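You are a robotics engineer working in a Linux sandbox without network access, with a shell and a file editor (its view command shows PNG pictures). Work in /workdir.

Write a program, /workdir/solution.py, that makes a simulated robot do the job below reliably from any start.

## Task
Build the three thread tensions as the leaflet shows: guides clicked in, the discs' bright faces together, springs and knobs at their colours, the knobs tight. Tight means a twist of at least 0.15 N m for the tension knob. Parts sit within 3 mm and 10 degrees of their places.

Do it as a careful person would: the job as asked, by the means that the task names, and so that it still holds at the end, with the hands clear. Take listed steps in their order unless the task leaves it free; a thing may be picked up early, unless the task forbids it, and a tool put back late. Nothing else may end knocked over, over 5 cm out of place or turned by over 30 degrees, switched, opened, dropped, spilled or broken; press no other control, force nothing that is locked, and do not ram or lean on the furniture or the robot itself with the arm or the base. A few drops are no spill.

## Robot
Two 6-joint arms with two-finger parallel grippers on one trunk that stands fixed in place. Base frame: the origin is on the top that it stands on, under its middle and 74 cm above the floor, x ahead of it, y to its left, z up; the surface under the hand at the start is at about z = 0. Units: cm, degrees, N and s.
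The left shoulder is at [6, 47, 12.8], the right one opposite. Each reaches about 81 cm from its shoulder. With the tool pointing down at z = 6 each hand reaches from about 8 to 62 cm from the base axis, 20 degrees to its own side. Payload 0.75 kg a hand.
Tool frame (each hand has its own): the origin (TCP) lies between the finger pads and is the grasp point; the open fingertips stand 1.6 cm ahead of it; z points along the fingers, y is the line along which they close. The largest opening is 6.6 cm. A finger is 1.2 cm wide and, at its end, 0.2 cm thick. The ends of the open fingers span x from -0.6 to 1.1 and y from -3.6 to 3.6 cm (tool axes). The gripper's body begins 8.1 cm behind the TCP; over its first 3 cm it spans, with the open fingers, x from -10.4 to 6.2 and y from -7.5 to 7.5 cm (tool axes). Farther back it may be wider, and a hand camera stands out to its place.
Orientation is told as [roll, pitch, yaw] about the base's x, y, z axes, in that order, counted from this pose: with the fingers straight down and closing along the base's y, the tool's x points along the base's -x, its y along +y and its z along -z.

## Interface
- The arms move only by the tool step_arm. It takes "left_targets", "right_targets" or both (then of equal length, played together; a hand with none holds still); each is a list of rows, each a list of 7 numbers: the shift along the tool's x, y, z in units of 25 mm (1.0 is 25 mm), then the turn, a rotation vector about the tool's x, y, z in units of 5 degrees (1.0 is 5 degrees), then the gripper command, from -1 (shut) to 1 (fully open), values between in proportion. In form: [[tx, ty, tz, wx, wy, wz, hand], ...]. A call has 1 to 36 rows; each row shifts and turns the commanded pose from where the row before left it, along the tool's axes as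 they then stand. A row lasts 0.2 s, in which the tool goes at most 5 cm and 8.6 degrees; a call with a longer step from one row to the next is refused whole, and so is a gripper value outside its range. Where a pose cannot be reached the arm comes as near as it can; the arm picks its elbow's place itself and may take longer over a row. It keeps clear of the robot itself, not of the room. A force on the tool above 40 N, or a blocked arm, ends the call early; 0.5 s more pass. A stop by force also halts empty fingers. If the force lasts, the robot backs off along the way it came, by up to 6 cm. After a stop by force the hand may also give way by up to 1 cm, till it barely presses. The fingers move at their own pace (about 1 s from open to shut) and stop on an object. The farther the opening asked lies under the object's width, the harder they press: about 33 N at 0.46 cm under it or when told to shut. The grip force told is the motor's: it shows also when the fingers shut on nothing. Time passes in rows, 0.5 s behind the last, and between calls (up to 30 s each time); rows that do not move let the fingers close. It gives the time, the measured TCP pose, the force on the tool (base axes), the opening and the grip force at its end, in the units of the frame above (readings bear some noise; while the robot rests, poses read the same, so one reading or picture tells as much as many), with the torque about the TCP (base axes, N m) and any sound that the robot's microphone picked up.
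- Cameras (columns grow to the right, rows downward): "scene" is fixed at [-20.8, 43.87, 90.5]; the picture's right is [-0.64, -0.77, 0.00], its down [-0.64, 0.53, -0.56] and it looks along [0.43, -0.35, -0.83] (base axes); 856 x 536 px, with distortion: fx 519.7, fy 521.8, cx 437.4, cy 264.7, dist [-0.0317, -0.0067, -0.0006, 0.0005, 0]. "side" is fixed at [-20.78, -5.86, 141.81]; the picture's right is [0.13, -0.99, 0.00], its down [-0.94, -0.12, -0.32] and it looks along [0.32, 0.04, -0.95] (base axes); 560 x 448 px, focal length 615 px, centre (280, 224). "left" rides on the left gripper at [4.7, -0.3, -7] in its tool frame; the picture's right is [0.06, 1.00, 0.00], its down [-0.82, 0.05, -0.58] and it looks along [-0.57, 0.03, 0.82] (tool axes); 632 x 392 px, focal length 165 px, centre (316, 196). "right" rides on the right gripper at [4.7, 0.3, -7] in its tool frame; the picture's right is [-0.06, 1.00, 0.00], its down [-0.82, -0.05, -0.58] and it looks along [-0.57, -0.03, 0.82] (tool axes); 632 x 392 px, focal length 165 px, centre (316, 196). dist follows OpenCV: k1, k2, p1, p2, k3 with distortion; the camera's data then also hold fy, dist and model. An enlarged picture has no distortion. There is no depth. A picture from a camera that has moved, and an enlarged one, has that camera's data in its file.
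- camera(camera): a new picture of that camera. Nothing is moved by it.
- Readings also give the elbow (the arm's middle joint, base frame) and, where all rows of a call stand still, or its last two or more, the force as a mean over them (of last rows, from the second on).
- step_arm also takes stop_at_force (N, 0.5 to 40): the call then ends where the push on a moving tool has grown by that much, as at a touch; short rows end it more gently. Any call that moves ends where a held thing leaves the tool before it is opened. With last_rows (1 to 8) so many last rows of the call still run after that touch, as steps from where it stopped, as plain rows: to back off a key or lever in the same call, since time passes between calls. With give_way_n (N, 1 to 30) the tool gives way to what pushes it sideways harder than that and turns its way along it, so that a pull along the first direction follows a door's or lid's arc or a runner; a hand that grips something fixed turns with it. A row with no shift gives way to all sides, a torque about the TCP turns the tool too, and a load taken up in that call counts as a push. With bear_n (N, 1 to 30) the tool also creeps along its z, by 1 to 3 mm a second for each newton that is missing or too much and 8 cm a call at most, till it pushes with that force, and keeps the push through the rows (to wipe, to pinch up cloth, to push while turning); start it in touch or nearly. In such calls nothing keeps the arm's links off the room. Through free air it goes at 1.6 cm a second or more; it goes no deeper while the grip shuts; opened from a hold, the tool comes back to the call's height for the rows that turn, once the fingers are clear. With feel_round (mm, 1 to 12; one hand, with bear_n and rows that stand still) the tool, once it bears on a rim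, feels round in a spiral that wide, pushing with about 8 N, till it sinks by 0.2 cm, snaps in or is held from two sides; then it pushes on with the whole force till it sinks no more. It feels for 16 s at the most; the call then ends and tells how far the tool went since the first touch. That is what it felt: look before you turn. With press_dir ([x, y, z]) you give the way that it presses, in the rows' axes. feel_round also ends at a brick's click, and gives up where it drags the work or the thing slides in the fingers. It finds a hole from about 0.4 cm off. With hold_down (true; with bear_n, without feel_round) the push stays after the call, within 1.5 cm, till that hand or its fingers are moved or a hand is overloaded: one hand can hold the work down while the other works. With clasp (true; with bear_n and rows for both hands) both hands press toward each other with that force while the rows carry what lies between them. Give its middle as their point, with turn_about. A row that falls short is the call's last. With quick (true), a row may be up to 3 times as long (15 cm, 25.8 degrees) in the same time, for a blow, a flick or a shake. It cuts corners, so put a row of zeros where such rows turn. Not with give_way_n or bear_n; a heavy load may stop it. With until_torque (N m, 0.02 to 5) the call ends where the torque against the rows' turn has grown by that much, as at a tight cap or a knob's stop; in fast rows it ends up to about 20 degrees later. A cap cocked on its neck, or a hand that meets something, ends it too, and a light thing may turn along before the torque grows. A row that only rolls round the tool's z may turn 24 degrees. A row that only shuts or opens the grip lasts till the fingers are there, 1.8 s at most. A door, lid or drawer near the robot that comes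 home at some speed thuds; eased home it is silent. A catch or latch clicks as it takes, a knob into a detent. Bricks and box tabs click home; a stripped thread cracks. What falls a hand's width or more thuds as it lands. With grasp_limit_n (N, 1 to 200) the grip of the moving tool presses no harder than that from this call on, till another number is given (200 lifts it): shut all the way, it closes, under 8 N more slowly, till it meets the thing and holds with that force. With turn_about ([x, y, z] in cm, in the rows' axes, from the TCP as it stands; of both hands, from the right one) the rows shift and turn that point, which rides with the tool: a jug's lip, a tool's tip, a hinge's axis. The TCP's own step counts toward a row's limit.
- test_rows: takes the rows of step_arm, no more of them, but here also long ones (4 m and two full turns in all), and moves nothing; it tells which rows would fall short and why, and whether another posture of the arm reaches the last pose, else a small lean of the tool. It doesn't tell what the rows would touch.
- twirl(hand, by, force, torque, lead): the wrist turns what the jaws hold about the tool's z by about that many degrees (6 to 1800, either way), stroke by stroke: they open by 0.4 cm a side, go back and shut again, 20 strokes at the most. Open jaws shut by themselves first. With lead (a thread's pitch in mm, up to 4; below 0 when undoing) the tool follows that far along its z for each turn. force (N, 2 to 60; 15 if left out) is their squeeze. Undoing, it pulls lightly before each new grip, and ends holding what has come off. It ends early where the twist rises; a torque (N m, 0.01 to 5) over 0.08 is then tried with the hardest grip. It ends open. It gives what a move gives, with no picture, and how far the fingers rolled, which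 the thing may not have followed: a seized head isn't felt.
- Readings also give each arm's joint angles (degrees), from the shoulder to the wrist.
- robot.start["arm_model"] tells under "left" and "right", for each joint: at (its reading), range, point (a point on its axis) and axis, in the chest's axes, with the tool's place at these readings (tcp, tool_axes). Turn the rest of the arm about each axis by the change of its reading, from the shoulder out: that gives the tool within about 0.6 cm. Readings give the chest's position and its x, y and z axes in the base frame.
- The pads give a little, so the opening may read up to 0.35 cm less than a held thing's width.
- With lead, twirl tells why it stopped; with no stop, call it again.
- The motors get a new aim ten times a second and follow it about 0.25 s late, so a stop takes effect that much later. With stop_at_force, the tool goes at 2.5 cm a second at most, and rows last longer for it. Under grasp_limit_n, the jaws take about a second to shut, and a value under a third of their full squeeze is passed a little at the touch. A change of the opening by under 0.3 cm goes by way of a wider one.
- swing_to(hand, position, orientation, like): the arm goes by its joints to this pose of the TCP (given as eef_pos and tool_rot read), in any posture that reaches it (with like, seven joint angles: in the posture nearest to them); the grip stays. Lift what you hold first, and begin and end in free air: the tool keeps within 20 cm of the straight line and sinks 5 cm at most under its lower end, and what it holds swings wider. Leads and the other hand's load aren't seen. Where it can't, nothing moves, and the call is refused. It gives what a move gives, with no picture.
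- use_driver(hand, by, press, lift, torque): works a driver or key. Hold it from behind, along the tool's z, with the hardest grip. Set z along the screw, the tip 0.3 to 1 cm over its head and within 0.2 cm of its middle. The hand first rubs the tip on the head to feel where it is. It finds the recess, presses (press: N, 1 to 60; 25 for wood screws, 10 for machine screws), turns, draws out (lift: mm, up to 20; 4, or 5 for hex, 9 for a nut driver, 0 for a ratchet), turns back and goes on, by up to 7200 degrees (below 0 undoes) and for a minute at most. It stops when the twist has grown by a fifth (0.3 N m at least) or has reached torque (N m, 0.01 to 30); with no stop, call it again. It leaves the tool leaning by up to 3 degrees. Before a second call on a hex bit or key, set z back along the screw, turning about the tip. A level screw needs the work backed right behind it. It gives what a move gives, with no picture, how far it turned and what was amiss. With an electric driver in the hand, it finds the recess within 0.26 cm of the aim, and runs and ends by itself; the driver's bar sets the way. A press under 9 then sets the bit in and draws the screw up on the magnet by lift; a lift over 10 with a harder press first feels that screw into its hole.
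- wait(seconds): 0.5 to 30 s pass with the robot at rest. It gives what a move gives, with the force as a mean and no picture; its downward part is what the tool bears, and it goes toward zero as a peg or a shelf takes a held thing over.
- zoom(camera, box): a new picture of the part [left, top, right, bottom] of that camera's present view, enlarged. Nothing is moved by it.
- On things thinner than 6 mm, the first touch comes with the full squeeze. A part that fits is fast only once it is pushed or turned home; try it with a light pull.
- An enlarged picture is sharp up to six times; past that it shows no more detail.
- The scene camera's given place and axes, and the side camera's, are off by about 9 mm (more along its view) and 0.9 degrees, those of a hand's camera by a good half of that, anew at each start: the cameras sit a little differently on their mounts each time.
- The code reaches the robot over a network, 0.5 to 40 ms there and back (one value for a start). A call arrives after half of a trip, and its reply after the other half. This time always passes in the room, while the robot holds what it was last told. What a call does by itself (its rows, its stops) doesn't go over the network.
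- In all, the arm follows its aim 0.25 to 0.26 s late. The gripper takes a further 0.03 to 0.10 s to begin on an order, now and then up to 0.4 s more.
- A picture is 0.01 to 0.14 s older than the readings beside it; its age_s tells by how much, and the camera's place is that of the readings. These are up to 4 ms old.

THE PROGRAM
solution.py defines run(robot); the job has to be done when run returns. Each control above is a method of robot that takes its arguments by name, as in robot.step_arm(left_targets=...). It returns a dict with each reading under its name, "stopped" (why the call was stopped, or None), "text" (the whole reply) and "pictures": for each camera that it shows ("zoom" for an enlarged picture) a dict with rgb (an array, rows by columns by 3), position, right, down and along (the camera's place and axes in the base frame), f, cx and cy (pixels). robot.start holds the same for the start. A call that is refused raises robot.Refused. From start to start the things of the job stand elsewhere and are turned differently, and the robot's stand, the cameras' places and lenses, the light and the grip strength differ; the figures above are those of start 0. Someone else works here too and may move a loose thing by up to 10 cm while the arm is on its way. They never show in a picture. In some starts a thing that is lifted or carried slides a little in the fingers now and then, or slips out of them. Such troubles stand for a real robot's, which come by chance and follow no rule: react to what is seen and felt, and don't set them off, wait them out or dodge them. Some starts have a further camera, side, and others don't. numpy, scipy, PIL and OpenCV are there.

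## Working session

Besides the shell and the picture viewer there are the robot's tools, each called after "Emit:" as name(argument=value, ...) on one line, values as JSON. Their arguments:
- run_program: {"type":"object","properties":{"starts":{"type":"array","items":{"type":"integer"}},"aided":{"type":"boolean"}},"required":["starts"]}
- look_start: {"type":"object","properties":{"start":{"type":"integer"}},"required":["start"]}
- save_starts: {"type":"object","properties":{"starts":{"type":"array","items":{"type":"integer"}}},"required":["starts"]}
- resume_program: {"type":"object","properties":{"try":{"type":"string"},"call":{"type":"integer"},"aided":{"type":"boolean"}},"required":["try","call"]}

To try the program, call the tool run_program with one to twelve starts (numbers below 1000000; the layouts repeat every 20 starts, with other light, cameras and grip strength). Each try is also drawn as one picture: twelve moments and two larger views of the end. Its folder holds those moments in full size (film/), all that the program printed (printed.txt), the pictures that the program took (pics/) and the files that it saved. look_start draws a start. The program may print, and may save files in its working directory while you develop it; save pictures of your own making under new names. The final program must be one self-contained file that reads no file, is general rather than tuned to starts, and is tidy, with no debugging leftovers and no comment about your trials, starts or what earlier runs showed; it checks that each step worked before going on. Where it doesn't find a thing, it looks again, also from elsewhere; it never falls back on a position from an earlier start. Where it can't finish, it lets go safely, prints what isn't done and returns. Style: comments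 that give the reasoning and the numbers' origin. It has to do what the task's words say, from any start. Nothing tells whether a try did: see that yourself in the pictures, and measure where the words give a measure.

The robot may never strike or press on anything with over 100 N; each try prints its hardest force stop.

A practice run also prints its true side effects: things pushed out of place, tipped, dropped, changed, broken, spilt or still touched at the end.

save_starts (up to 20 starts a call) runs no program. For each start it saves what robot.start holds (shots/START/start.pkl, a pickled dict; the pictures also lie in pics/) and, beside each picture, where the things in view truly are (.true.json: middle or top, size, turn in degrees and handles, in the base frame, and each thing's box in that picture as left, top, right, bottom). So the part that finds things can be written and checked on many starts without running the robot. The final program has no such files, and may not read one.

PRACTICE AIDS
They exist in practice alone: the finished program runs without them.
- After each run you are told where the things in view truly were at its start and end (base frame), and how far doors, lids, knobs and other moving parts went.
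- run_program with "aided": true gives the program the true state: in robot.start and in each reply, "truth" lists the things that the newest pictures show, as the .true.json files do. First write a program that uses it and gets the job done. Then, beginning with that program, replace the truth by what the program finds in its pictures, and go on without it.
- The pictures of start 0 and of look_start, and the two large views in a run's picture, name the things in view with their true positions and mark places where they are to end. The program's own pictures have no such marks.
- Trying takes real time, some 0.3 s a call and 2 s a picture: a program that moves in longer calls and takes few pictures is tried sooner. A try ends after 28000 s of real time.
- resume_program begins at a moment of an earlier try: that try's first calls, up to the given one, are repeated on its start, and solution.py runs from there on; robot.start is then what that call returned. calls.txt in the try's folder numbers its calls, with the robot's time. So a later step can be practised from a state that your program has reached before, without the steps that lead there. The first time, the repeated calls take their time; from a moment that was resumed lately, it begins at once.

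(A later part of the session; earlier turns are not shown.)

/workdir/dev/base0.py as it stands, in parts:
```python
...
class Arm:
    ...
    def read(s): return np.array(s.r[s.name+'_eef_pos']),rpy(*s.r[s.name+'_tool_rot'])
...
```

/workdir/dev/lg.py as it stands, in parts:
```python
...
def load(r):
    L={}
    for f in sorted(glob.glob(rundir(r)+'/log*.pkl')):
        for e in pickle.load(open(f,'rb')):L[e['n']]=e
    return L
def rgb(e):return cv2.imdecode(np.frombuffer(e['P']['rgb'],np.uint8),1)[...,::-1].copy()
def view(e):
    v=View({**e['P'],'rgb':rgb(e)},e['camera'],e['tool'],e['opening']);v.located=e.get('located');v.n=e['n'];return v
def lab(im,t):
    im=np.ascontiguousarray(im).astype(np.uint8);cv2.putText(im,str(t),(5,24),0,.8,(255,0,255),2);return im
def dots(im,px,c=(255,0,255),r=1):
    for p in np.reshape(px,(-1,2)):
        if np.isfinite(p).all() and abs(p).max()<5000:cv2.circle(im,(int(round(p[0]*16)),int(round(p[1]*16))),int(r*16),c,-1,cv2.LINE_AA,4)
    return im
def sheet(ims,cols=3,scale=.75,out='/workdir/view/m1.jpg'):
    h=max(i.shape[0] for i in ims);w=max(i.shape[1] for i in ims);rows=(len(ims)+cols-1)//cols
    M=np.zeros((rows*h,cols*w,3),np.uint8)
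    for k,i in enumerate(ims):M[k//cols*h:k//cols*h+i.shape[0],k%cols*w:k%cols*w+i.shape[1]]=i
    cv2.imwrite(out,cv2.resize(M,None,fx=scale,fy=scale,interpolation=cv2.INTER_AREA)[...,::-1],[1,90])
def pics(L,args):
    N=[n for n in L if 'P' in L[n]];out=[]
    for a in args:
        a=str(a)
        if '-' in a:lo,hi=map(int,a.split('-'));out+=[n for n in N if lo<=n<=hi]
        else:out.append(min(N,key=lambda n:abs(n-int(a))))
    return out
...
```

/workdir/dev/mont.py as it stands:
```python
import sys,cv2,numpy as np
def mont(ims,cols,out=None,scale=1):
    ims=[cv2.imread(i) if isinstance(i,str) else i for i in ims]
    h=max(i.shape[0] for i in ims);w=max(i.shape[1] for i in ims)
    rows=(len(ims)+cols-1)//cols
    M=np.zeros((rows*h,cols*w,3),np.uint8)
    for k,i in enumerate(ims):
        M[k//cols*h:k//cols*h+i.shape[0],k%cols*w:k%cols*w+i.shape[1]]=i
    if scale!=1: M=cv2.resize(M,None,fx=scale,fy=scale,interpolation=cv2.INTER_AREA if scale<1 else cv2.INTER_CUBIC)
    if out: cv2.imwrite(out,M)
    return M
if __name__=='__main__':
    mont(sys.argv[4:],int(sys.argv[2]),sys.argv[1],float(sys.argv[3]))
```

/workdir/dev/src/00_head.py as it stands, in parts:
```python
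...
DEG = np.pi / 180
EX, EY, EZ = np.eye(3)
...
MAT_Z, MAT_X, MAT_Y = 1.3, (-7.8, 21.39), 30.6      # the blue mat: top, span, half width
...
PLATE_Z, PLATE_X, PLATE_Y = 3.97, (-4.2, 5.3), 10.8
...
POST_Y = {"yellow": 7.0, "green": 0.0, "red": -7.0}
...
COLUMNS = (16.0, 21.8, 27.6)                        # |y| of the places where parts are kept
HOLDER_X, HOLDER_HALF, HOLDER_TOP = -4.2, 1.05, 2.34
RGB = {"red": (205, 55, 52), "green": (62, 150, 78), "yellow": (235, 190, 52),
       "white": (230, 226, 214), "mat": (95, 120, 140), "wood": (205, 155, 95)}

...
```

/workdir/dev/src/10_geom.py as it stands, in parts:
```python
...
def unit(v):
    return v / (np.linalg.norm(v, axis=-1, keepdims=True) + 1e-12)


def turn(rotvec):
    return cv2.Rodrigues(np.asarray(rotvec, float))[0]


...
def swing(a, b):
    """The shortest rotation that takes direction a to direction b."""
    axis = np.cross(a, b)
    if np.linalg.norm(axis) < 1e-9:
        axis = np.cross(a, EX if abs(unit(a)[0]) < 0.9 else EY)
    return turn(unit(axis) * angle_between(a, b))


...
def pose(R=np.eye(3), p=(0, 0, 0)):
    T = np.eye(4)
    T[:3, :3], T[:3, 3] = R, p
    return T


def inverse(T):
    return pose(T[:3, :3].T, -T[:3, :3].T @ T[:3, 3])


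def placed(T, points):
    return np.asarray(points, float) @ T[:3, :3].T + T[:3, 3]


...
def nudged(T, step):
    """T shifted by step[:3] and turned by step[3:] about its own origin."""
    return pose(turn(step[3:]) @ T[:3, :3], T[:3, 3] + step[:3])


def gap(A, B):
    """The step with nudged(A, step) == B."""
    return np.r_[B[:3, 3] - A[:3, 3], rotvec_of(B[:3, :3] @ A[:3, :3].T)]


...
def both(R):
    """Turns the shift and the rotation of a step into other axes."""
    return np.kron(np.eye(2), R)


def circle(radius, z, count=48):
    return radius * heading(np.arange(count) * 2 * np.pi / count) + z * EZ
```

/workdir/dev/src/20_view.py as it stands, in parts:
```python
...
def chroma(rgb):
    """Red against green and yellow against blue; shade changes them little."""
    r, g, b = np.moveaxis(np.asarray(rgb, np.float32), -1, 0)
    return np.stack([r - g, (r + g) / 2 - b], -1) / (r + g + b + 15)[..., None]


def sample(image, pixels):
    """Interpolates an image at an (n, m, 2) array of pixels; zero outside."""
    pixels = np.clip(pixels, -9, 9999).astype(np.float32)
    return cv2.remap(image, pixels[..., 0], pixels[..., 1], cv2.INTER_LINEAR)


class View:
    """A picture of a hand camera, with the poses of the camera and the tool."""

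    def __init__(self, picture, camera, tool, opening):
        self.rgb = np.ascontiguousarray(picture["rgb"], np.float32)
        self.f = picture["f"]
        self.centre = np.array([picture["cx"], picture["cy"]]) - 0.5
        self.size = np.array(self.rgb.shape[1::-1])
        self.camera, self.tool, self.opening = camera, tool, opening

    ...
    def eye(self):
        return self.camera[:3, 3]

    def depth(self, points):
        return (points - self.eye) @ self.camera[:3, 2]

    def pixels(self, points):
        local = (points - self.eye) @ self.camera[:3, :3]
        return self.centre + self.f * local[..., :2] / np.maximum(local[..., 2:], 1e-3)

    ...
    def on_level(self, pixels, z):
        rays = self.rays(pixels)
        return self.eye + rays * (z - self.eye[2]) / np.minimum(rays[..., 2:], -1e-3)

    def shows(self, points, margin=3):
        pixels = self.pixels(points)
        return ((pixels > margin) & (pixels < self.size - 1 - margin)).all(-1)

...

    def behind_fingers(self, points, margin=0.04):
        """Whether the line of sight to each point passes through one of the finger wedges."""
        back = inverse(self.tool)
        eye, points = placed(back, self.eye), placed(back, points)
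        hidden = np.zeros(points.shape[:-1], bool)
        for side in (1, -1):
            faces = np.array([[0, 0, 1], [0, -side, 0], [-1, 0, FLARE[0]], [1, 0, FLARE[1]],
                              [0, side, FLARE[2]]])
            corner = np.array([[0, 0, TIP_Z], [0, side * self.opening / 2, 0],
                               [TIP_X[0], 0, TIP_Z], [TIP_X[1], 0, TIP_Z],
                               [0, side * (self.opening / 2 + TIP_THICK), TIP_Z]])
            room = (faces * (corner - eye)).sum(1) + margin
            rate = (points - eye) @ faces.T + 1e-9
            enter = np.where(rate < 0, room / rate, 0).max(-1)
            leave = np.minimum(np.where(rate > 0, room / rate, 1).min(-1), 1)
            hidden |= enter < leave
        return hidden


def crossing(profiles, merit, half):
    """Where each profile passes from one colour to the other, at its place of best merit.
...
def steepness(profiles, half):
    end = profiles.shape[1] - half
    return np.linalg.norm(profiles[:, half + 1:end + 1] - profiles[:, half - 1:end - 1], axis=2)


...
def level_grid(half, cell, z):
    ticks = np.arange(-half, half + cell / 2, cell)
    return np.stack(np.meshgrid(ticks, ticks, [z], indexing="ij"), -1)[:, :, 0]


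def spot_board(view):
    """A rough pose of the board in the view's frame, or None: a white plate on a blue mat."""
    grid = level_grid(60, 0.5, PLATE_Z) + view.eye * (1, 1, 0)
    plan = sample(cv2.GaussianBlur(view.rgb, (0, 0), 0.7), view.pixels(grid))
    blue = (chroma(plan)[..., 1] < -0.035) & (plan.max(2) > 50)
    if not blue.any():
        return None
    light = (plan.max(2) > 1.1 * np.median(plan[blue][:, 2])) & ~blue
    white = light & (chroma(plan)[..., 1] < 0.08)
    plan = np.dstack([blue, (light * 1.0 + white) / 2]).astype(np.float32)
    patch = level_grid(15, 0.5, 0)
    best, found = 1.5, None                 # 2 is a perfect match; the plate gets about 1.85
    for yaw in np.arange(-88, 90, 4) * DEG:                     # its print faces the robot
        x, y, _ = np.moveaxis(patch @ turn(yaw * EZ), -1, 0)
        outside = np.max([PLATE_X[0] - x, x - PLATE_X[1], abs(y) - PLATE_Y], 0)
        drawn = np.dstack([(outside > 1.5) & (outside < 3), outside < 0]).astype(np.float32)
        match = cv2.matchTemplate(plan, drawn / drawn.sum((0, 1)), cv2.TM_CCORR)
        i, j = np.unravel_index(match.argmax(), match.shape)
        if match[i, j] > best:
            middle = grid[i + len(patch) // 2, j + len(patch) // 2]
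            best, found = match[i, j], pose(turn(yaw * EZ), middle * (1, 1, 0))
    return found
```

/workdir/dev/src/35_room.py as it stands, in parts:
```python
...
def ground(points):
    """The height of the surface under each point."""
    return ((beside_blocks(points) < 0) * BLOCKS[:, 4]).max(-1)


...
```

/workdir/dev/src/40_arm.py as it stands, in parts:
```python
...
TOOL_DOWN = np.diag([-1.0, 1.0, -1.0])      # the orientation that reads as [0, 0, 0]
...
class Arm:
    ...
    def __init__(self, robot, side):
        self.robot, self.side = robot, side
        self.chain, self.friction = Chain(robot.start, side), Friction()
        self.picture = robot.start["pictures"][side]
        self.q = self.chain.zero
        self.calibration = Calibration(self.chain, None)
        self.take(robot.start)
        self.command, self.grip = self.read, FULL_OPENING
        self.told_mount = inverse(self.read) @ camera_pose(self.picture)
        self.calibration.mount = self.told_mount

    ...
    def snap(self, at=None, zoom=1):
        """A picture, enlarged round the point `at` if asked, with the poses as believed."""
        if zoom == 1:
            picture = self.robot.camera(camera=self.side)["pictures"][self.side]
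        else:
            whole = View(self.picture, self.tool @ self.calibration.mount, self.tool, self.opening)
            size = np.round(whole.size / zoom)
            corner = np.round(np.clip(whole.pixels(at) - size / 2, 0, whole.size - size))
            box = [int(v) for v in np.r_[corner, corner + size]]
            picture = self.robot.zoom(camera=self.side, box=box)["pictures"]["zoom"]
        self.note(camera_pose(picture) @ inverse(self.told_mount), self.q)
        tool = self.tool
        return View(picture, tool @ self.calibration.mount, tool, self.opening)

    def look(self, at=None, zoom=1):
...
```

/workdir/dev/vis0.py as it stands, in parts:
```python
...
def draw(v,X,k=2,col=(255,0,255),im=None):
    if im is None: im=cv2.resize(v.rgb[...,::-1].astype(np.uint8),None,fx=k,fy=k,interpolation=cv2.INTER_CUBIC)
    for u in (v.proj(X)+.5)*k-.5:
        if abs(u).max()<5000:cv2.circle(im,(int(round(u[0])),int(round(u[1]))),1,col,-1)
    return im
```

View /workdir/view/m1.jpg

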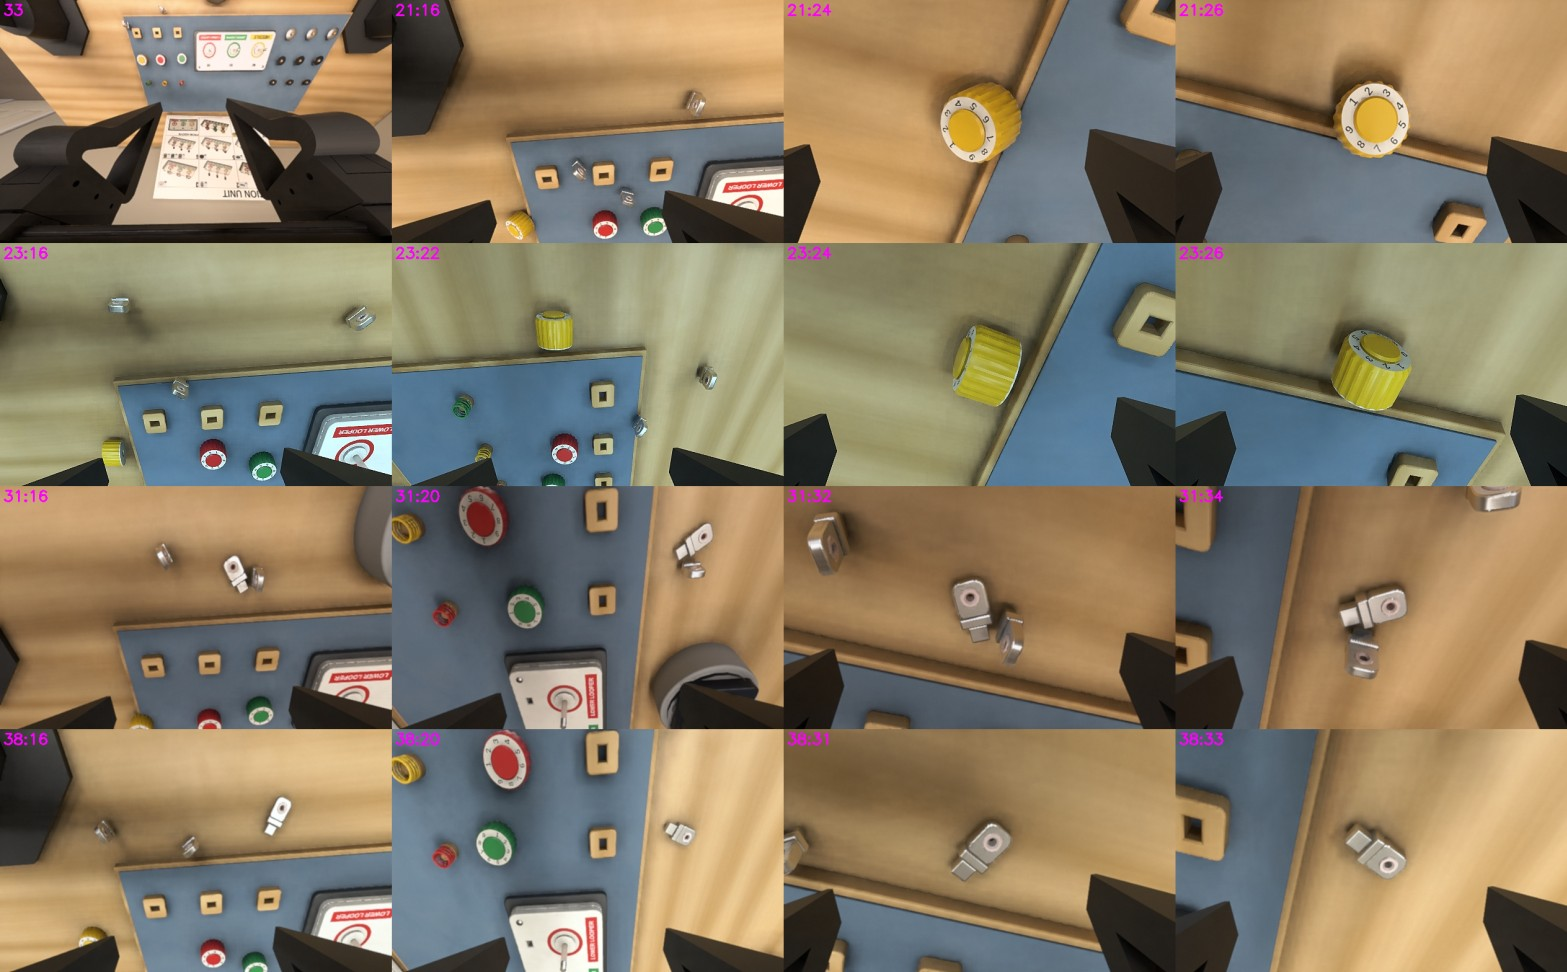

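```bash
cd /workdir; cat > dev/t_col.py <<'E'
from lg import *
def med(v,p):
    p=np.array(p,float);p=p[v.shows(p)&~v.behind_fingers(p,.3)];return np.median(sample(v.rgb,v.pixels(p)[None])[0],0)
for r in sorted(glob.glob('/workdir/runs/0[01][079]_*')):
    L=load(os.path.basename(r))
    for side in('left','right'):
        E=[e for e in L.values() if e.get('located') and e['side']==side]
        if not E:continue
        v=view(E[1]);v0=view(E[0])
        mat=med(v,[(x,y,1.3) for x in(-6.8,7,8) for y in range(-14,15)]);wood=med(v0,[(x,y,0) for x in range(-12,10) for y in range(-40,41) if x<-9 or abs(y)>33])
        wh=med(v,[(x,y,4) for x in(2.6,4.7) for y in range(-9,10)])
        C=[med(v,[(x,y+d,4) for x in(-3.35,-2.45) for d in np.linspace(-2.8,2.8,20)]) for y in(-7,0,7)]
        g=np.array(RGB['mat'])/mat;g/=g.prod()**(1/3)
        print(r[-7:],side[0],mat.round(),wh.round(),g,'wood',chroma(wood*g),'white',chroma(wh*g),*[chroma(c*g) for c in C])
E
python3 dev/t_col.py
```

```text
_start2 r [ 94. 111. 123.] [217. 212. 193.] [0.94 1.   1.06] wood [0.04 0.12] white [-0.01  0.  ] [0.33 0.18] [-0.22  0.06] [0.04 0.23]
_start7 r [107. 117. 128.] [255. 248. 229.] [0.89 1.02 1.09] wood [0.04 0.11] white [-0.04 -0.01] [0.34 0.17] [-0.25  0.06] [0.02 0.28]
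start14 l [107. 121. 129.] [254. 255. 243.] [0.9 1.  1.1] wood [0.03 0.11] white [-0.03 -0.03] [0.29 0.14] [-0.19  0.04] [-0.03  0.16]
start14 r [105. 117. 125.] [254. 253. 233.] [0.9  1.01 1.1 ] wood [0.04 0.11] white [-0.04 -0.02] [0.26 0.14] [-0.2   0.05] [-0.01  0.19]
_start7 l [103. 118. 131.] [255. 255. 252.] [0.93 1.01 1.07] wood [0.04 0.11] white [-0.03 -0.03] [0.27 0.14] [-0.19  0.04] [-0.02  0.18]
_start7 r [112. 122. 133.] [255. 252. 239.] [0.89 1.03 1.1 ] wood [0.03 0.11] white [-0.04 -0.03] [0.28 0.14] [-0.22  0.05] [-0.01  0.2 ]
start21 r [109. 122. 133.] [234. 217. 194.] [0.9  1.02 1.09] wood [0.04 0.11] white [-0.02  0.01] [0.32 0.18] [-0.19  0.05] [0.02 0.21]
start23 r [ 84. 118. 145.] [195. 226. 229.] [1.1  0.98 0.93] wood [0.04 0.12] white [-0.01  0.01] [0.35 0.18] [-0.24  0.05] [0.04 0.27]
start25 r [ 85.  97. 109.] [217. 200. 185.] [0.92 1.02 1.06] wood [0.04 0.11] white [-0.01  0.01] [0.33 0.17] [-0.19  0.05] [0.02 0.21]
start29 r [ 95. 112. 123.] [233. 234. 218.] [0.94 1.   1.07] wood [0.04 0.12] white [-0.02 -0.01] [0.25 0.13] [-0.18  0.04] [0.03 0.22]
start31 r [ 91. 102. 113.] [231. 218. 202.] [0.91 1.02 1.08] wood [0.04 0.12] white [-0.02 -0.  ] [0.29 0.15] [-0.21  0.06] [0.04 0.27]
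start32 r [110. 122. 137.] [254. 255. 253.] [0.91 1.03 1.07] wood [0.04 0.13] white [-0.04 -0.03] [0.28 0.15] [-0.19  0.05] [-0.02  0.22]
start38 r [ 92. 110. 123.] [203. 199. 183.] [0.95 1.01 1.05] wood [0.04 0.11] white [-0.01  0.01] [0.22 0.12] [-0.15  0.04] [0.02 0.18]
```

```bash
cd /workdir; cat > dev/src/37_parts.py <<'E'
# ============================================================================ the parts
def barrel(radius, low, high):
    return np.vstack([circle(radius, low, 32), circle(radius, high, 32)])


def slab(profile, thickness):
    """A piece of a guide: half of its broad side as (x, z) corners, mirrored and extruded."""
    return np.array([(a * x, b * thickness / 2, z) for x, z in profile
                     for a in (1, -1) for b in (1, -1)])


class Kind:
    """A kind of part.  Its frame lies in its middle, with z up when it is built in.

    pieces are convex bodies, rings are circles on its faces (middle, normal, radius), and
    `filled` is the least share of its silhouette that has its colour.
    """

    def __init__(self, name, colour, pieces, rings, filled):
        self.name, self.colour, self.filled = name, colour, filled
        self.pieces, self.rings = pieces, rings
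        self.corners = np.vstack(pieces)
        self.radius, self.half = self.corners[:, 0].max(), -self.corners[:, 2].min()

    def __str__(self):
        return f"{self.colour} {self.name}"


def washer(name, colour, radius, half, hole, filled):
    return Kind(name, colour, [barrel(radius, -half, half)],
                [(side * half * EZ, side * EZ, hole) for side in (1, -1)], filled)


GUIDE = Kind("guide", "bright",
             [slab([(0.4, -1.45), (0.4, -0.65)], 0.5), slab([(0.7, -0.65), (0.7, -0.25)], 0.8),
              slab([(0.7, -0.25), (0.7, 1.0), (0.57, 1.32), (0.25, 1.45)], 0.5)],
             [(np.array([0, side * 0.27, 0.8]), side * EY, 0.2) for side in (1, -1)], 0.2)
# The six discs are alike; what counts here is the face that is up.
BRIGHT_DISC, DARK_DISC = (washer("disc", face, 1.3, 0.1, 0.4, 0.5) for face in ("bright", "dark"))
SEAT = washer("seat", "dark", 1.0, 0.4, 0.42, 0.5)
SPRINGS = {colour: washer("spring", colour, 0.7, 0.75, 0.55, 0.35) for colour in POST_Y}
KNOBS = {colour: Kind("knob", colour, [barrel(1.5, -1.1, 0.95)],
                      [(0.95 * EZ, EZ, 1.37), (1.05 * EZ, EZ, 0.9)], 0.35) for colour in POST_Y}


def outline(view, kind, T, count=60):
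    """Points on the edges that the part shows, in its own frame, and their normals in view."""
    hulls = []
    for piece in kind.pieces:
        pixels = view.pixels(placed(T, piece))
        order = cv2.convexHull(pixels.astype(np.float32), returnPoints=False)[:, 0]
        order = np.r_[order, order[0]]
        sides = np.diff(pixels[order], axis=0)
        hulls.append((piece[order], pixels[order], unit(sides[:, ::-1] * (1, -1)),
                      np.r_[0, np.linalg.norm(sides, axis=1).cumsum()]))
    spacing = max(hull[3][-1] for hull in hulls) / count
    points, normals = [], []
    for corners, _, outward, lengths in hulls:
        at = np.arange(spacing / 2, lengths[-1], spacing)
        on_hull = np.stack([np.interp(at, lengths, c) for c in corners.T], 1)
        pixels, free = view.pixels(placed(T, on_hull)), np.ones(len(at), bool)
        for other, other_pixels, other_outward, _ in hulls:
            if other is not corners:
                free &= ((pixels[:, None] - other_pixels[1:]) * other_outward).sum(2).max(1) > 0
        points.append(on_hull[free])
        normals.append(outward[np.searchsorted(lengths, at) - 1][free])
    for middle, normal, radius in kind.rings:
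        if unit(view.eye - placed(T, middle)) @ T[:3, :3] @ normal > 0.3:
            spokes = circle(1, 0, int(0.4 * count * radius / kind.radius)) @ swing(EZ, normal).T
            points.append(middle + radius * spokes)
            normals.append(view.normals(placed(T, points[-1]),
                                        np.cross(normal, spokes) @ T[:3, :3].T,
                                        spokes @ T[:3, :3].T))
    return np.vstack(points), np.vstack(normals)


def edge_agreement(view, points, normals, blur):
    """1 where the picture has an edge across a point's normal, 0 on plain or hidden ground."""
    field = sample(view.edge_field(blur), view.pixels(points).reshape(-1, len(normals), 2))
    doubled = np.c_[normals[:, 0] ** 2 - normals[:, 1] ** 2, 2 * normals.prod(1)]
    return (field * doubled).sum(2).reshape(points.shape[:-1])


def in_sight(view, points):
    return view.shows(points) & ~view.behind_fingers(points) & (points[:, 2] > ground(points) - 0.1)


def likeness(views, kind, T):
    """How much of the part's outline the views show at this pose; 0 if the colour is wrong."""
    agreement, filled = [], []
    for view in views:
        points, normals = outline(view, kind, T)
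        seen = in_sight(view, placed(T, points))
        if seen.mean() > 0.4:
            agreement.append(edge_agreement(view, placed(T, points), normals, 1)[seen].mean())
            inside = placed(T, points[seen] * np.linspace(0.5, 0.9, 5)[:, None, None])
            filled.append(sample(view.mask(kind.colour), view.pixels(inside)).mean())
    likeness.filled = np.mean(filled) if filled else 0
    return np.mean(agreement) if agreement and np.mean(filled) > kind.filled else 0.0


def fit_pose(views, kind, T, spread, reaches=(0.2, 0.12, 0.07)):
    """Draws the outline onto the pictures' edges; spread is the doubt about T (6x6 or 6)."""
    start = T
    stiffness = np.diag(1 / np.asarray(spread) ** 2) if np.ndim(spread) == 1 else np.linalg.inv(spread)
    for reach in reaches:
        marks = []
        for view in views:
            points, normals = outline(view, kind, T)
            seen = in_sight(view, placed(T, points))
            if seen.sum() < 10:
                continue
            points, normals = points[seen], normals[seen]
            pixels = max(2, int(round(reach * view.scale(T[:3, 3]))))
            profiles = np.log(view.profiles(placed(T, points), normals, pixels + 2) + 20)
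            contrast = steepness(profiles, 2)
            found, offsets = crossing(profiles, np.tanh(4 * contrast) - 0.25, 2)
            at = view.pixels(placed(T, points)) + offsets[:, None] * normals
            marks.append((view, points[found], normals[found], at[found], pixels))
        for _ in range(4):
            information, pull = stiffness.copy(), stiffness @ gap(start, T)
            for view, points, normals, at, pixels in marks:
                points = placed(T, points)
                miss = ((view.pixels(points) - at) * normals).sum(1)
                slopes = view.slopes(points, normals)
                J = np.c_[slopes, np.cross(points - T[:3, 3], slopes)]
                weight = 0.3 / (1 + (miss / max(1, pixels / 3)) ** 2)
                information, pull = information + J.T @ (J * weight[:, None]), pull + J.T @ (weight * miss)
            T = nudged(T, -np.linalg.solve(information, pull))
    return T


def resting_ways(kind):
    """The orientations in which a part of this kind may be found."""
    if kind is GUIDE:       # standing, or lying on its collar and the end of its head
        return [turn(yaw * DEG * EZ) @ turn(tilt * DEG * EX)
                for tilt, span in ((0, 180), (96, 360)) for yaw in range(0, span, 15)]
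    tilts = {"knob": (30, 60, 90), "spring": (90,), "seat": (25, 90), "disc": (25,)}[kind.name]
    ways = [turn(yaw * DEG * EZ) @ turn(tilt * DEG * EX) for tilt in tilts for yaw in range(0, 360, 20)]
    return [np.eye(3)] + ways + [turn(np.pi * EX)] * (kind.name == "knob")


def search(views, kind, middle, radius):
    """The likeliest resting pose of such a part within `radius` of a place, and its likeness."""
    spots = (level_grid(radius, 0.15, 0) + middle * (1, 1, 0)).reshape(-1, 3)
    guesses = []
    for R in resting_ways(kind):
        corners = kind.corners[::1 if kind is GUIDE else 3] @ R.T
        corners = np.vstack([corners, corners[np.argsort(corners[:, 2])[:len(corners) // 2]].mean(0)])
        spots[:, 2] = (ground(spots[:, None] + corners) - corners[:, 2]).max(1)
        merit = np.zeros(len(spots))
        for view in views:
            T = pose(R, spots[len(spots) // 2])
            points, normals = outline(view, kind, T, 30)
            blur = max(1, round(0.07 * view.scale(T[:3, 3])))
            merit += edge_agreement(view, spots[:, None] + points @ R.T, normals, blur).mean(1)
        guesses.append((merit.max(), pose(R, spots[merit.argmax()])))
    guesses = [T for _, T in sorted(guesses, key=lambda guess: -guess[0])[:4]]
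    guesses += [T for T in homes(kind) if np.hypot(*(T[:2, 3] - middle[:2])) < radius + 1]
    fits = []
    for T in guesses:
        # A part that stands or lies flat has its height and tilt from the ground.
        flat = min(abs(T[2, 2]), 1 - abs(T[2, 2])) < 0.02 or kind is GUIDE
        spread = (0.3, 0.3, 0.02, 0.01, 0.01, 0.3) if flat else (0.3,) * 6
        T = fit_pose(views, kind, T, spread)
        fits.append((likeness(views, kind, T) - 0.03 * (not flat), T))
    return max(fits, key=lambda fit: fit[0])


def homes(kind):
    """The poses on the pegs and in the holders where such parts are kept."""
    if kind is GUIDE:
        return [pose(turn(np.pi / 2 * EZ), (HOLDER_X, -y, 1.5 + kind.half)) for y in COLUMNS]
    return [pose(p=(x, y, PEG_Z + kind.half)) for x, y in PEGS.get(kind.name, ())]


def colour_patches(view, kind):
    """The places where the view shows a part-sized patch of the kind's colour."""
    size = min(kind.radius, 1) * view.scale(view.on_level(view.size / 2, MAT_Z))
    share = cv2.GaussianBlur(view.mask(kind.colour), (0, 0), 0.8 * size)
    peaks = (share == cv2.dilate(share, np.ones((int(size) * 2 + 1,) * 2))) & (share > 0.2)
    places = []
    for pixel in np.argwhere(peaks)[:, ::-1]:
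        for level in (PLATE_Z, MAT_Z, 0):
            place = view.on_level(pixel, level + 0.7 * kind.half)
            if ground(place) >= level:
                break
        if not view.behind_fingers(place, 0.2) and all(np.linalg.norm(place - p) > 1 for p in places):
            places.append(place)
    return places


E
python3 - <<'E'
s=open('/workdir/dev/src/00_head.py').read()
s=s.replace('''RGB = {"red": (205, 55, 52), "green": (62, 150, 78), "yellow": (235, 190, 52),
       "white": (230, 226, 214), "mat": (95, 120, 140), "wood": (205, 155, 95)}''','''PEGS = {"disc": [(x, y) for x in (-3.7, 2.8) for y in COLUMNS],
        "seat": [(9.3, y) for y in COLUMNS], "spring": [(9.3, -y) for y in COLUMNS]}
PEG_Z = 2.1                                         # the height at which a peg holds its part
RGB = {"red": (195, 68, 66), "green": (76, 142, 88), "yellow": (220, 195, 80),
       "white": (226, 224, 214), "mat": (100, 118, 133), "wood": (195, 163, 112)}''')
open('/workdir/dev/src/00_head.py','w').write(s)
s=open('/workdir/dev/src/20_view.py').read()
s=s.replace('''    def __init__(self, picture, camera, tool, opening):
        self.rgb = np.ascontiguousarray(picture["rgb"], np.float32)
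''','''    def __init__(self, picture, balance, camera, tool, opening):
        rgb = np.asarray(picture["rgb"])
        # A burnt-out white has lost its cast, so it must not be balanced.
        burnt = np.clip((rgb.min(2, keepdims=True) - 215.0) / 40, 0, 1)
        self.rgb = (rgb * (burnt + (1 - burnt) * balance)).astype(np.float32)
        self.layers = {}
''')
s=s.replace('''    def pixels(self, points):''','''    def scale(self, point):
        """Pixels per cm."""
        return self.f / max(self.depth(point), 3)

    def pixels(self, points):''',1)
s=s.replace('''    def behind_fingers(''','''    def edge_field(self, blur):
        """Each pixel's edge as a vector at twice its normal's angle, of length 1 if distinct."""
        if blur not in self.layers:
            logs = np.log(cv2.GaussianBlur(self.rgb, (0, 0), 0.8) + 20)
            gy, gx = np.gradient(logs, axis=(0, 1))
            tensor = np.dstack([(gx * gx - gy * gy).sum(2), 2 * (gx * gy).sum(2),
                                (gx * gx + gy * gy).sum(2)])
            tensor = cv2.GaussianBlur(tensor, (0, 0), blur)
            self.layers[blur] = tensor[..., :2] / (tensor[..., 2:] + 0.025 ** 2)   # grain of wood
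        return self.layers[blur]

    def mask(self, colour):
        """1 where the picture has a part's colour; "bright" is whatever stands out and is grey."""
        if colour not in self.layers:
            rgb = cv2.GaussianBlur(self.rgb, (0, 0), 0.8)
            around = cv2.medianBlur(rgb[::4, ::4].clip(0, 255).astype(np.uint8), 61)
            change = np.log((rgb + 10) / (cv2.resize(around, tuple(self.size)) + 10.0))
            red, yellow = np.moveaxis(chroma(rgb), -1, 0)
            masks = {"red": (red > 0.17) & (yellow < red),
                     "green": (red < -0.08) & (yellow > -0.015),
                     "yellow": yellow > 0.14 + red.clip(0.04, None),
                     "dark": (rgb.mean(2) < 0.6 * np.percentile(rgb.mean(2), 70)) & (abs(yellow) < 0.1)}
            masks["bright"] = (change.max(2) > 0.12) | (np.ptp(change, axis=2) > 0.14)
            masks["bright"] &= ~(masks["red"] | masks["green"] | masks["yellow"]) & (rgb.max(2) > 70)
            self.layers.update({name: mask.astype(np.float32) for name, mask in masks.items()})
        return self.layers[colour]

    def behind_fingers(''',1)
s=s.replace('''def spot_board(view):''','''def white_balance(picture):
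    """Gains that undo a camera's cast: the bluest of the table is the mat, of known colour."""
    rgb = cv2.GaussianBlur(np.asarray(picture["rgb"], np.float32), (0, 0), 1.5)
    rgb = rgb[:len(rgb) * 2 // 5].reshape(-1, 3)            # the rest shows the fingers
    rgb = rgb[(rgb.max(1) > 70) & (rgb.max(1) < 240)]
    yellow = chroma(rgb)[:, 1]
    gains = RGB["mat"] / np.median(rgb[yellow < np.percentile(yellow, 5) + 0.03], axis=0)
    return gains / gains.prod() ** (1 / 3)


def spot_board(view):''')
open('/workdir/dev/src/20_view.py','w').write(s)
s=open('/workdir/dev/src/40_arm.py').read()
s=s.replace("whole = View(self.picture, self.tool @ self.calibration.mount, self.tool, self.opening)","whole = self.view_of(self.picture)")
s=s.replace('''        tool = self.tool
        return View(picture, tool @ self.calibration.mount, tool, self.opening)
''','''        return self.view_of(picture)

    def view_of(self, picture):
        tool = self.tool
        return View(picture, self.balance, tool @ self.calibration.mount, tool, self.opening)
''').replace('self.picture = robot.start["pictures"][side]','self.picture, self.balance = robot.start["pictures"][side], np.ones(3)')
open('/workdir/dev/src/40_arm.py','w').write(s)
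s=open('/workdir/dev/lg.py').read()
s=s.replace("    return L\n","""    for side in('left','right'):
        E=[e for e in L.values() if e['name']=='camera' and e.get('side')==side]
        b=white_balance({'rgb':rgb(E[0])}) if E else np.ones(3)
        for e in L.values():
            if e.get('side')==side:e['balance']=b
    return L
""",1).replace("rgb(e)},e['camera']","rgb(e)},e['balance'],e['camera']")
s=s.replace("def pics(","""def draw(v,kind,T,im=None,c=(255,0,255)):
    im=np.ascontiguousarray(v.rgb.clip(0,255).astype(np.uint8)) if im is None else im
    return dots(im,v.pixels(placed(T,outline(v,kind,T)[0])),c,.7)
def crop(im,p,h,s=1):
    return cv2.resize(cv2.getRectSubPix(im,(2*h,2*h),tuple(float(round(x))+.5 for x in p)),None,fx=s,fy=s,interpolation=cv2.INTER_CUBIC)
def pics(""").replace("im=np.ascontiguousarray(im).astype(np.uint8)","im=np.ascontiguousarray(im).clip(0,255).astype(np.uint8)")
open('/workdir/dev/lg.py','w').write(s)
E
cat > dev/t_close.py <<'E'
from lg import *
import time
L=load('010_start33');print(spot_board(view(L[8]))[:3,3])
ims=[]
for s in (21,23,25,29,31,32,38):
    L=load('010_start%d'%s);C=[e for e in L.values() if e.get('tag')=='close']
    for a,b in zip(C[::2],C[1::2]):
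        t=a['thing'];V=[view(a),view(b)];k=GUIDE if 'guide' in t['name'] else KNOBS['yellow' if a['p'][1]<-22 else 'green']
        t0=time.time();sc,T=search(V,k,a['p']+(.4,-.3,0),1.5);likeness(V,k,T)
        print(s,a['n'],k,'%.2f fill %.2f'%(sc,likeness.filled),T[:3,3]-a['p'],'tilt %.0f/%d yaw %.0f/%d'%(np.arccos(T[2,2].clip(-1,1))/DEG,t['tilt'],np.arctan2(T[1,0],T[0,0])/DEG%180,t['yaw']%180),[v.located for v in V],'%.1fs'%(time.time()-t0))
        ims+=[lab(crop(draw(v,k,T),v.pixels(a['p']),90),v.n) for v in V]
sheet(ims,8,1.05)
E
python3 dev/t_close.py
```

```text
[16.97  4.97  0.  ]
21 24 yellow knob 0.72 fill 0.54 [ 0.07  0.06 -0.05] tilt 35/36 yaw 13/61 [False, False] 0.3s
21 29 bright guide 0.48 fill 0.51 [ 0.   -0.01 -0.03] tilt 1/0 yaw 166/165 [False, False] 0.3s
21 33 bright guide 0.44 fill 0.63 [ 0.01  0.07 -0.04] tilt 1/0 yaw 73/68 [False, True] 0.3s
23 24 yellow knob 0.73 fill 0.82 [0.03 0.15 0.01] tilt 90/90 yaw 175/175 [False, False] 0.3s
23 29 bright guide 0.48 fill 0.50 [-0.01  0.02 -0.03] tilt 0/0 yaw 124/127 [False, False] 0.3s
23 33 bright guide 0.51 fill 0.76 [ 0.06  0.02 -0.04] tilt 0/0 yaw 54/58 [True, True] 0.3s
25 25 yellow knob 0.82 fill 0.60 [ 0.02  0.03 -0.  ] tilt 0/0 yaw 33/162 [False, False] 0.4s
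25 30 bright guide 0.40 fill 0.38 [-0.06  0.03 -0.03] tilt 0/0 yaw 88/73 [False, False] 0.4s
25 34 bright guide 0.50 fill 0.66 [-0.03  0.02 -0.04] tilt 1/0 yaw 17/16 [True, True] 0.3s
29 24 yellow knob 0.75 fill 0.64 [-0.04  0.05  0.  ] tilt 32/32 yaw 15/155 [False, False] 0.3s
29 30 bright guide 0.52 fill 0.42 [-0.04 -0.03 -0.05] tilt 0/0 yaw 91/91 [False, False] 0.3s
29 33 green knob 0.82 fill 0.60 [ 0.01 -0.02  0.  ] tilt 0/0 yaw 35/6 [False, False] 0.3s
29 37 bright guide 0.58 fill 0.78 [ 0.03 -0.   -0.03] tilt 1/0 yaw 109/107 [True, False] 0.3s
31 24 yellow knob 0.72 fill 0.57 [-0.04 -0.    0.04] tilt 0/0 yaw 8/82 [False, False] 0.3s
31 29 bright guide 0.69 fill 0.95 [ 0.12 -1.61 -1.11] tilt 96/0 yaw 120/179 [False, False] 0.3s
31 32 bright guide 0.46 fill 0.76 [ 0.08 -0.14  0.02] tilt 96/96 yaw 113/120 [False, False] 0.3s
32 23 yellow knob 0.78 fill 0.50 [ 0.01  0.04 -0.  ] tilt 1/0 yaw 168/26 [False, False] 0.3s
32 27 bright guide 0.53 fill 0.55 [ 0.01 -0.04 -0.04] tilt 0/0 yaw 24/23 [False, True] 0.3s
32 31 bright guide 0.45 fill 0.67 [ 0.01  0.04 -0.02] tilt 0/0 yaw 79/76 [False, True] 0.3s
38 24 yellow knob 0.76 fill 0.58 [ 0.03  0.05 -0.01] tilt 0/0 yaw 171/60 [False, False] 0.4s
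38 31 bright guide 0.55 fill 0.81 [-0.03 -0.07 -0.01] tilt 96/96 yaw 62/64 [False, False] 0.3s
38 35 green knob 0.83 fill 0.58 [ 0.02 -0.01  0.01] tilt 0/0 yaw 174/150 [False, False] 0.4s
38 40 bright guide 0.45 fill 0.61 [ 0.1  -0.02 -0.03] tilt 0/0 yaw 125/124 [True, False] 0.3s
```

View /workdir/view/m1.jpg

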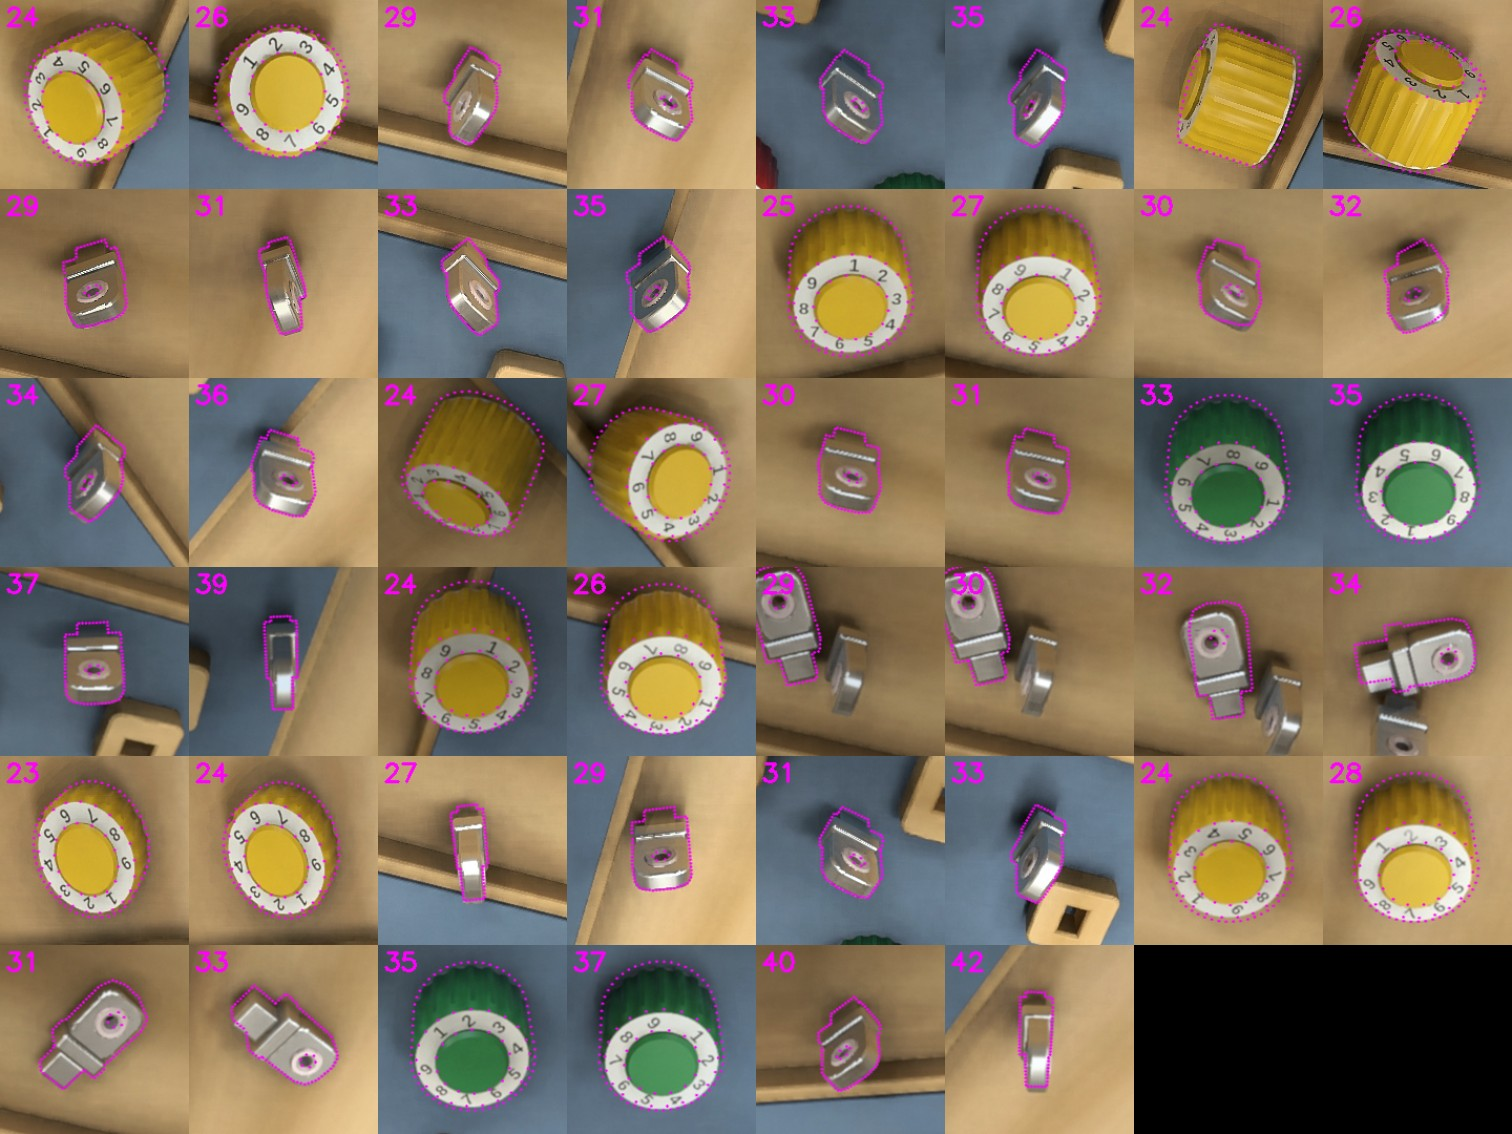

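```bash
cd /workdir; cat > dev/t_shape.py <<'E'
from lg import *
D={'guide':[],'knob':[]}
for s in (21,23,25,29,31,32,38):
    L=load('010_start%d'%s);C=[e for e in L.values() if e.get('tag')=='close']
    for a,b in zip(C[::2],C[1::2]):
        t=a['thing'];V=[view(a),view(b)];k=GUIDE if 'guide' in t['name'] else KNOBS['yellow' if a['p'][1]<-22 else 'green']
        sc,T=search(V,k,a['p'],.6)
        for v in V:D[k.name].append((v,fit_pose([v],k,T,(.2,.2,.03,.01,.01,.1)),k.colour))
def guide(x,c):
    tw,tt,c0,c1,cw,ct,hw,ht,r,ez,er,top=x
    return Kind('guide',c,[slab([(tw,-1.45),(tw,c0)],tt),slab([(cw,c0),(cw,c1)],ct),slab([(hw,c1),(hw,top-r),(hw-.29*r,top-.29*r),(hw-r,top)],ht)],[(np.array([0,s*.27,ez]),s*EY,er) for s in(1,-1)],0)
def knob(x,c):
    r0,z0,r1,z1,ra,za,rb,zb=x
    return Kind('knob',c,[np.vstack([circle(r0,z0,32),circle(r1,z1,32)])],[(za*EZ,EZ,ra),(zb*EZ,EZ,rb)],0)
def opt(make,x,data,sp):
    x=np.array(x,float)
    for step in(.06,.04,.03,.02,.01):
        f=lambda x:np.mean([likeness([v],make(x,c),T) for v,T,c in data]);b=f(x)
        for i in range(len(x)):
            for d in(step,-step):
                while 1:
                    y=x.copy();y[i]+=d;s=f(y)
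                    if s<=b:break
                    x,b=y,s
        data=[(v,fit_pose([v],make(x,c),T,sp,(.1,.07)),c) for v,T,c in data]
        print(step,'%.3f'%b,x)
opt(guide,[.4,.5,-.65,-.25,.7,.8,.7,.5,.45,.7,.2,1.45],D['guide'],(.2,.2,.01,.005,.005,.05))
opt(knob,[1.45,-1.05,1.47,.95,1.37,.95,.9,1.05],D['knob'],(.2,.2,.01,.005,.005,.05))
E
python3 dev/t_shape.py
cat > dev/t_hand.py <<'E'
from lg import *
ims=[]
for r,items in (('009_start7',((BRIGHT_DISC,(33,40,44),(.26,0,1.25)),(DARK_DISC,(63,70,74),(.39,0,1.12)),(SEAT,(94,99,103),(.2,0,1.)),(SPRINGS['green'],(141,153,157),(.3,0,1.2)),(KNOBS['green'],(176,183),(0,0,1.1)))),('008',((GUIDE,(185,193),(.36,0,1.5)),))):
    L=load(r)
    for k,ns,p in items:
        for n in pics(L,ns):
            v=view(L[n]);T=v.tool@pose(TOOL_DOWN,p);B=both(v.tool[:3,:3])
            T=fit_pose([v],k,T,B@np.diag(np.array([.3,.08,.3,.02,.15,.02])**2)@B.T,(.35,.2,.1,.07));H=inverse(v.tool)@T
            print(n,k,H[:3,3],H[:2,2]/DEG,'%.2f %.2f'%(likeness([v],k,T),likeness.filled),'bottom',placed(T,(0,0,-k.half)),v.located)
            ims.append(lab(crop(draw(v,k,T),v.pixels(T[:3,3]),100,1.3),n))
sheet(ims,6,1)
E
python3 dev/t_hand.py
```

```text
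0.06 0.574 [ 0.4   0.44 -0.59 -0.25  0.7   0.8   0.7   0.5   0.45  0.76  0.2   1.45]
0.04 0.579 [ 0.36  0.48 -0.59 -0.25  0.7   0.8   0.7   0.5   0.41  0.8   0.2   1.45]
0.03 0.574 [ 0.39  0.48 -0.59 -0.25  0.7   0.8   0.7   0.5   0.41  0.8   0.17  1.45]
0.02 0.584 [ 0.37  0.44 -0.57 -0.15  0.68  0.78  0.68  0.5   0.41  0.8   0.17  1.45]
0.01 0.585 [ 0.37  0.45 -0.58 -0.15  0.68  0.79  0.68  0.5   0.41  0.8   0.17  1.45]
0.06 0.872 [ 1.51 -0.99  1.41  0.95  1.37  0.95  0.9   0.99]
0.04 0.873 [ 1.51 -1.03  1.41  0.95  1.37  0.95  0.9   0.99]
0.03 0.875 [ 1.51 -1.03  1.41  0.95  1.37  0.95  0.9   0.99]
0.02 0.875 [ 1.51 -1.05  1.41  0.95  1.39  0.95  0.9   0.99]
0.01 0.875 [ 1.5  -1.07  1.41  0.94  1.38  0.96  0.88  1.  ]
32 bright disc [0.23 0.01 1.39] [0.17 0.08] 0.73 0.83 bottom [-3.79 16.02 12.7 ] False
40 bright disc [0.23 0.02 1.38] [-2.42  0.29] 0.82 0.67 bottom [-0.02 -0.06  8.4 ] True
44 bright disc [0.26 0.03 1.31] [-7.12 -1.04] 0.76 0.60 bottom [ 0.05 -0.11  7.91] True
63 dark disc [0.3  0.02 1.22] [-5.46  0.08] 0.95 0.87 bottom [ 2.8  15.9  12.68] False
70 dark disc [0.3  0.02 1.23] [-5.7 -0.1] 0.95 0.94 bottom [ 0.03 -0.04  8.46] True
74 dark disc [0.3  0.02 1.23] [-5.72 -0.11] 0.91 0.95 bottom [ 0.02 -0.01  7.07] True
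94 dark seat [0.07 0.02 1.22] [-5.82 -0.  ] 0.91 0.93 bottom [ 9.32 16.21 12.39] False
99 dark seat [0.09 0.02 1.18] [-5.04 -0.13] 0.84 0.94 bottom [ 0.02 -0.01  8.24] True
103 dark seat [0.1  0.02 1.14] [-7.72  0.28] 0.77 0.99 bottom [ 0.1  -0.05  7.03] True
141 green spring [ 0.1  -0.02  1.57] [1.16 0.13] 0.81 0.76 bottom [  9.51 -27.34  11.69] False
153 green spring [ 0.12 -0.02  1.55] [ 1.42 -0.08] 0.72 0.68 bottom [0.24 0.16 8.14] True
157 green spring [ 0.13 -0.02  1.54] [0.93 0.16] 0.75 0.65 bottom [0.12 0.05 6.8 ] True
176 green knob [-0.13 -0.02  1.41] [ 0.87 -0.29] 0.67 0.67 bottom [ -0.27 -15.3   11.42] True
183 green knob [-0.13 -0.02  1.41] [0.54 0.26] 0.65 0.60 bottom [-0.19 -0.07  8.33] True
185 bright guide [ 0.2  -0.01  1.62] [ 1.92 -0.78] 0.66 0.60 bottom [ -9.41 -18.05  10.9 ] True
193 bright guide [ 0.23 -0.02  1.66] [ 1.05 -0.02] 0.00 0.00 bottom [ 3.78 -6.87  4.01] True
```

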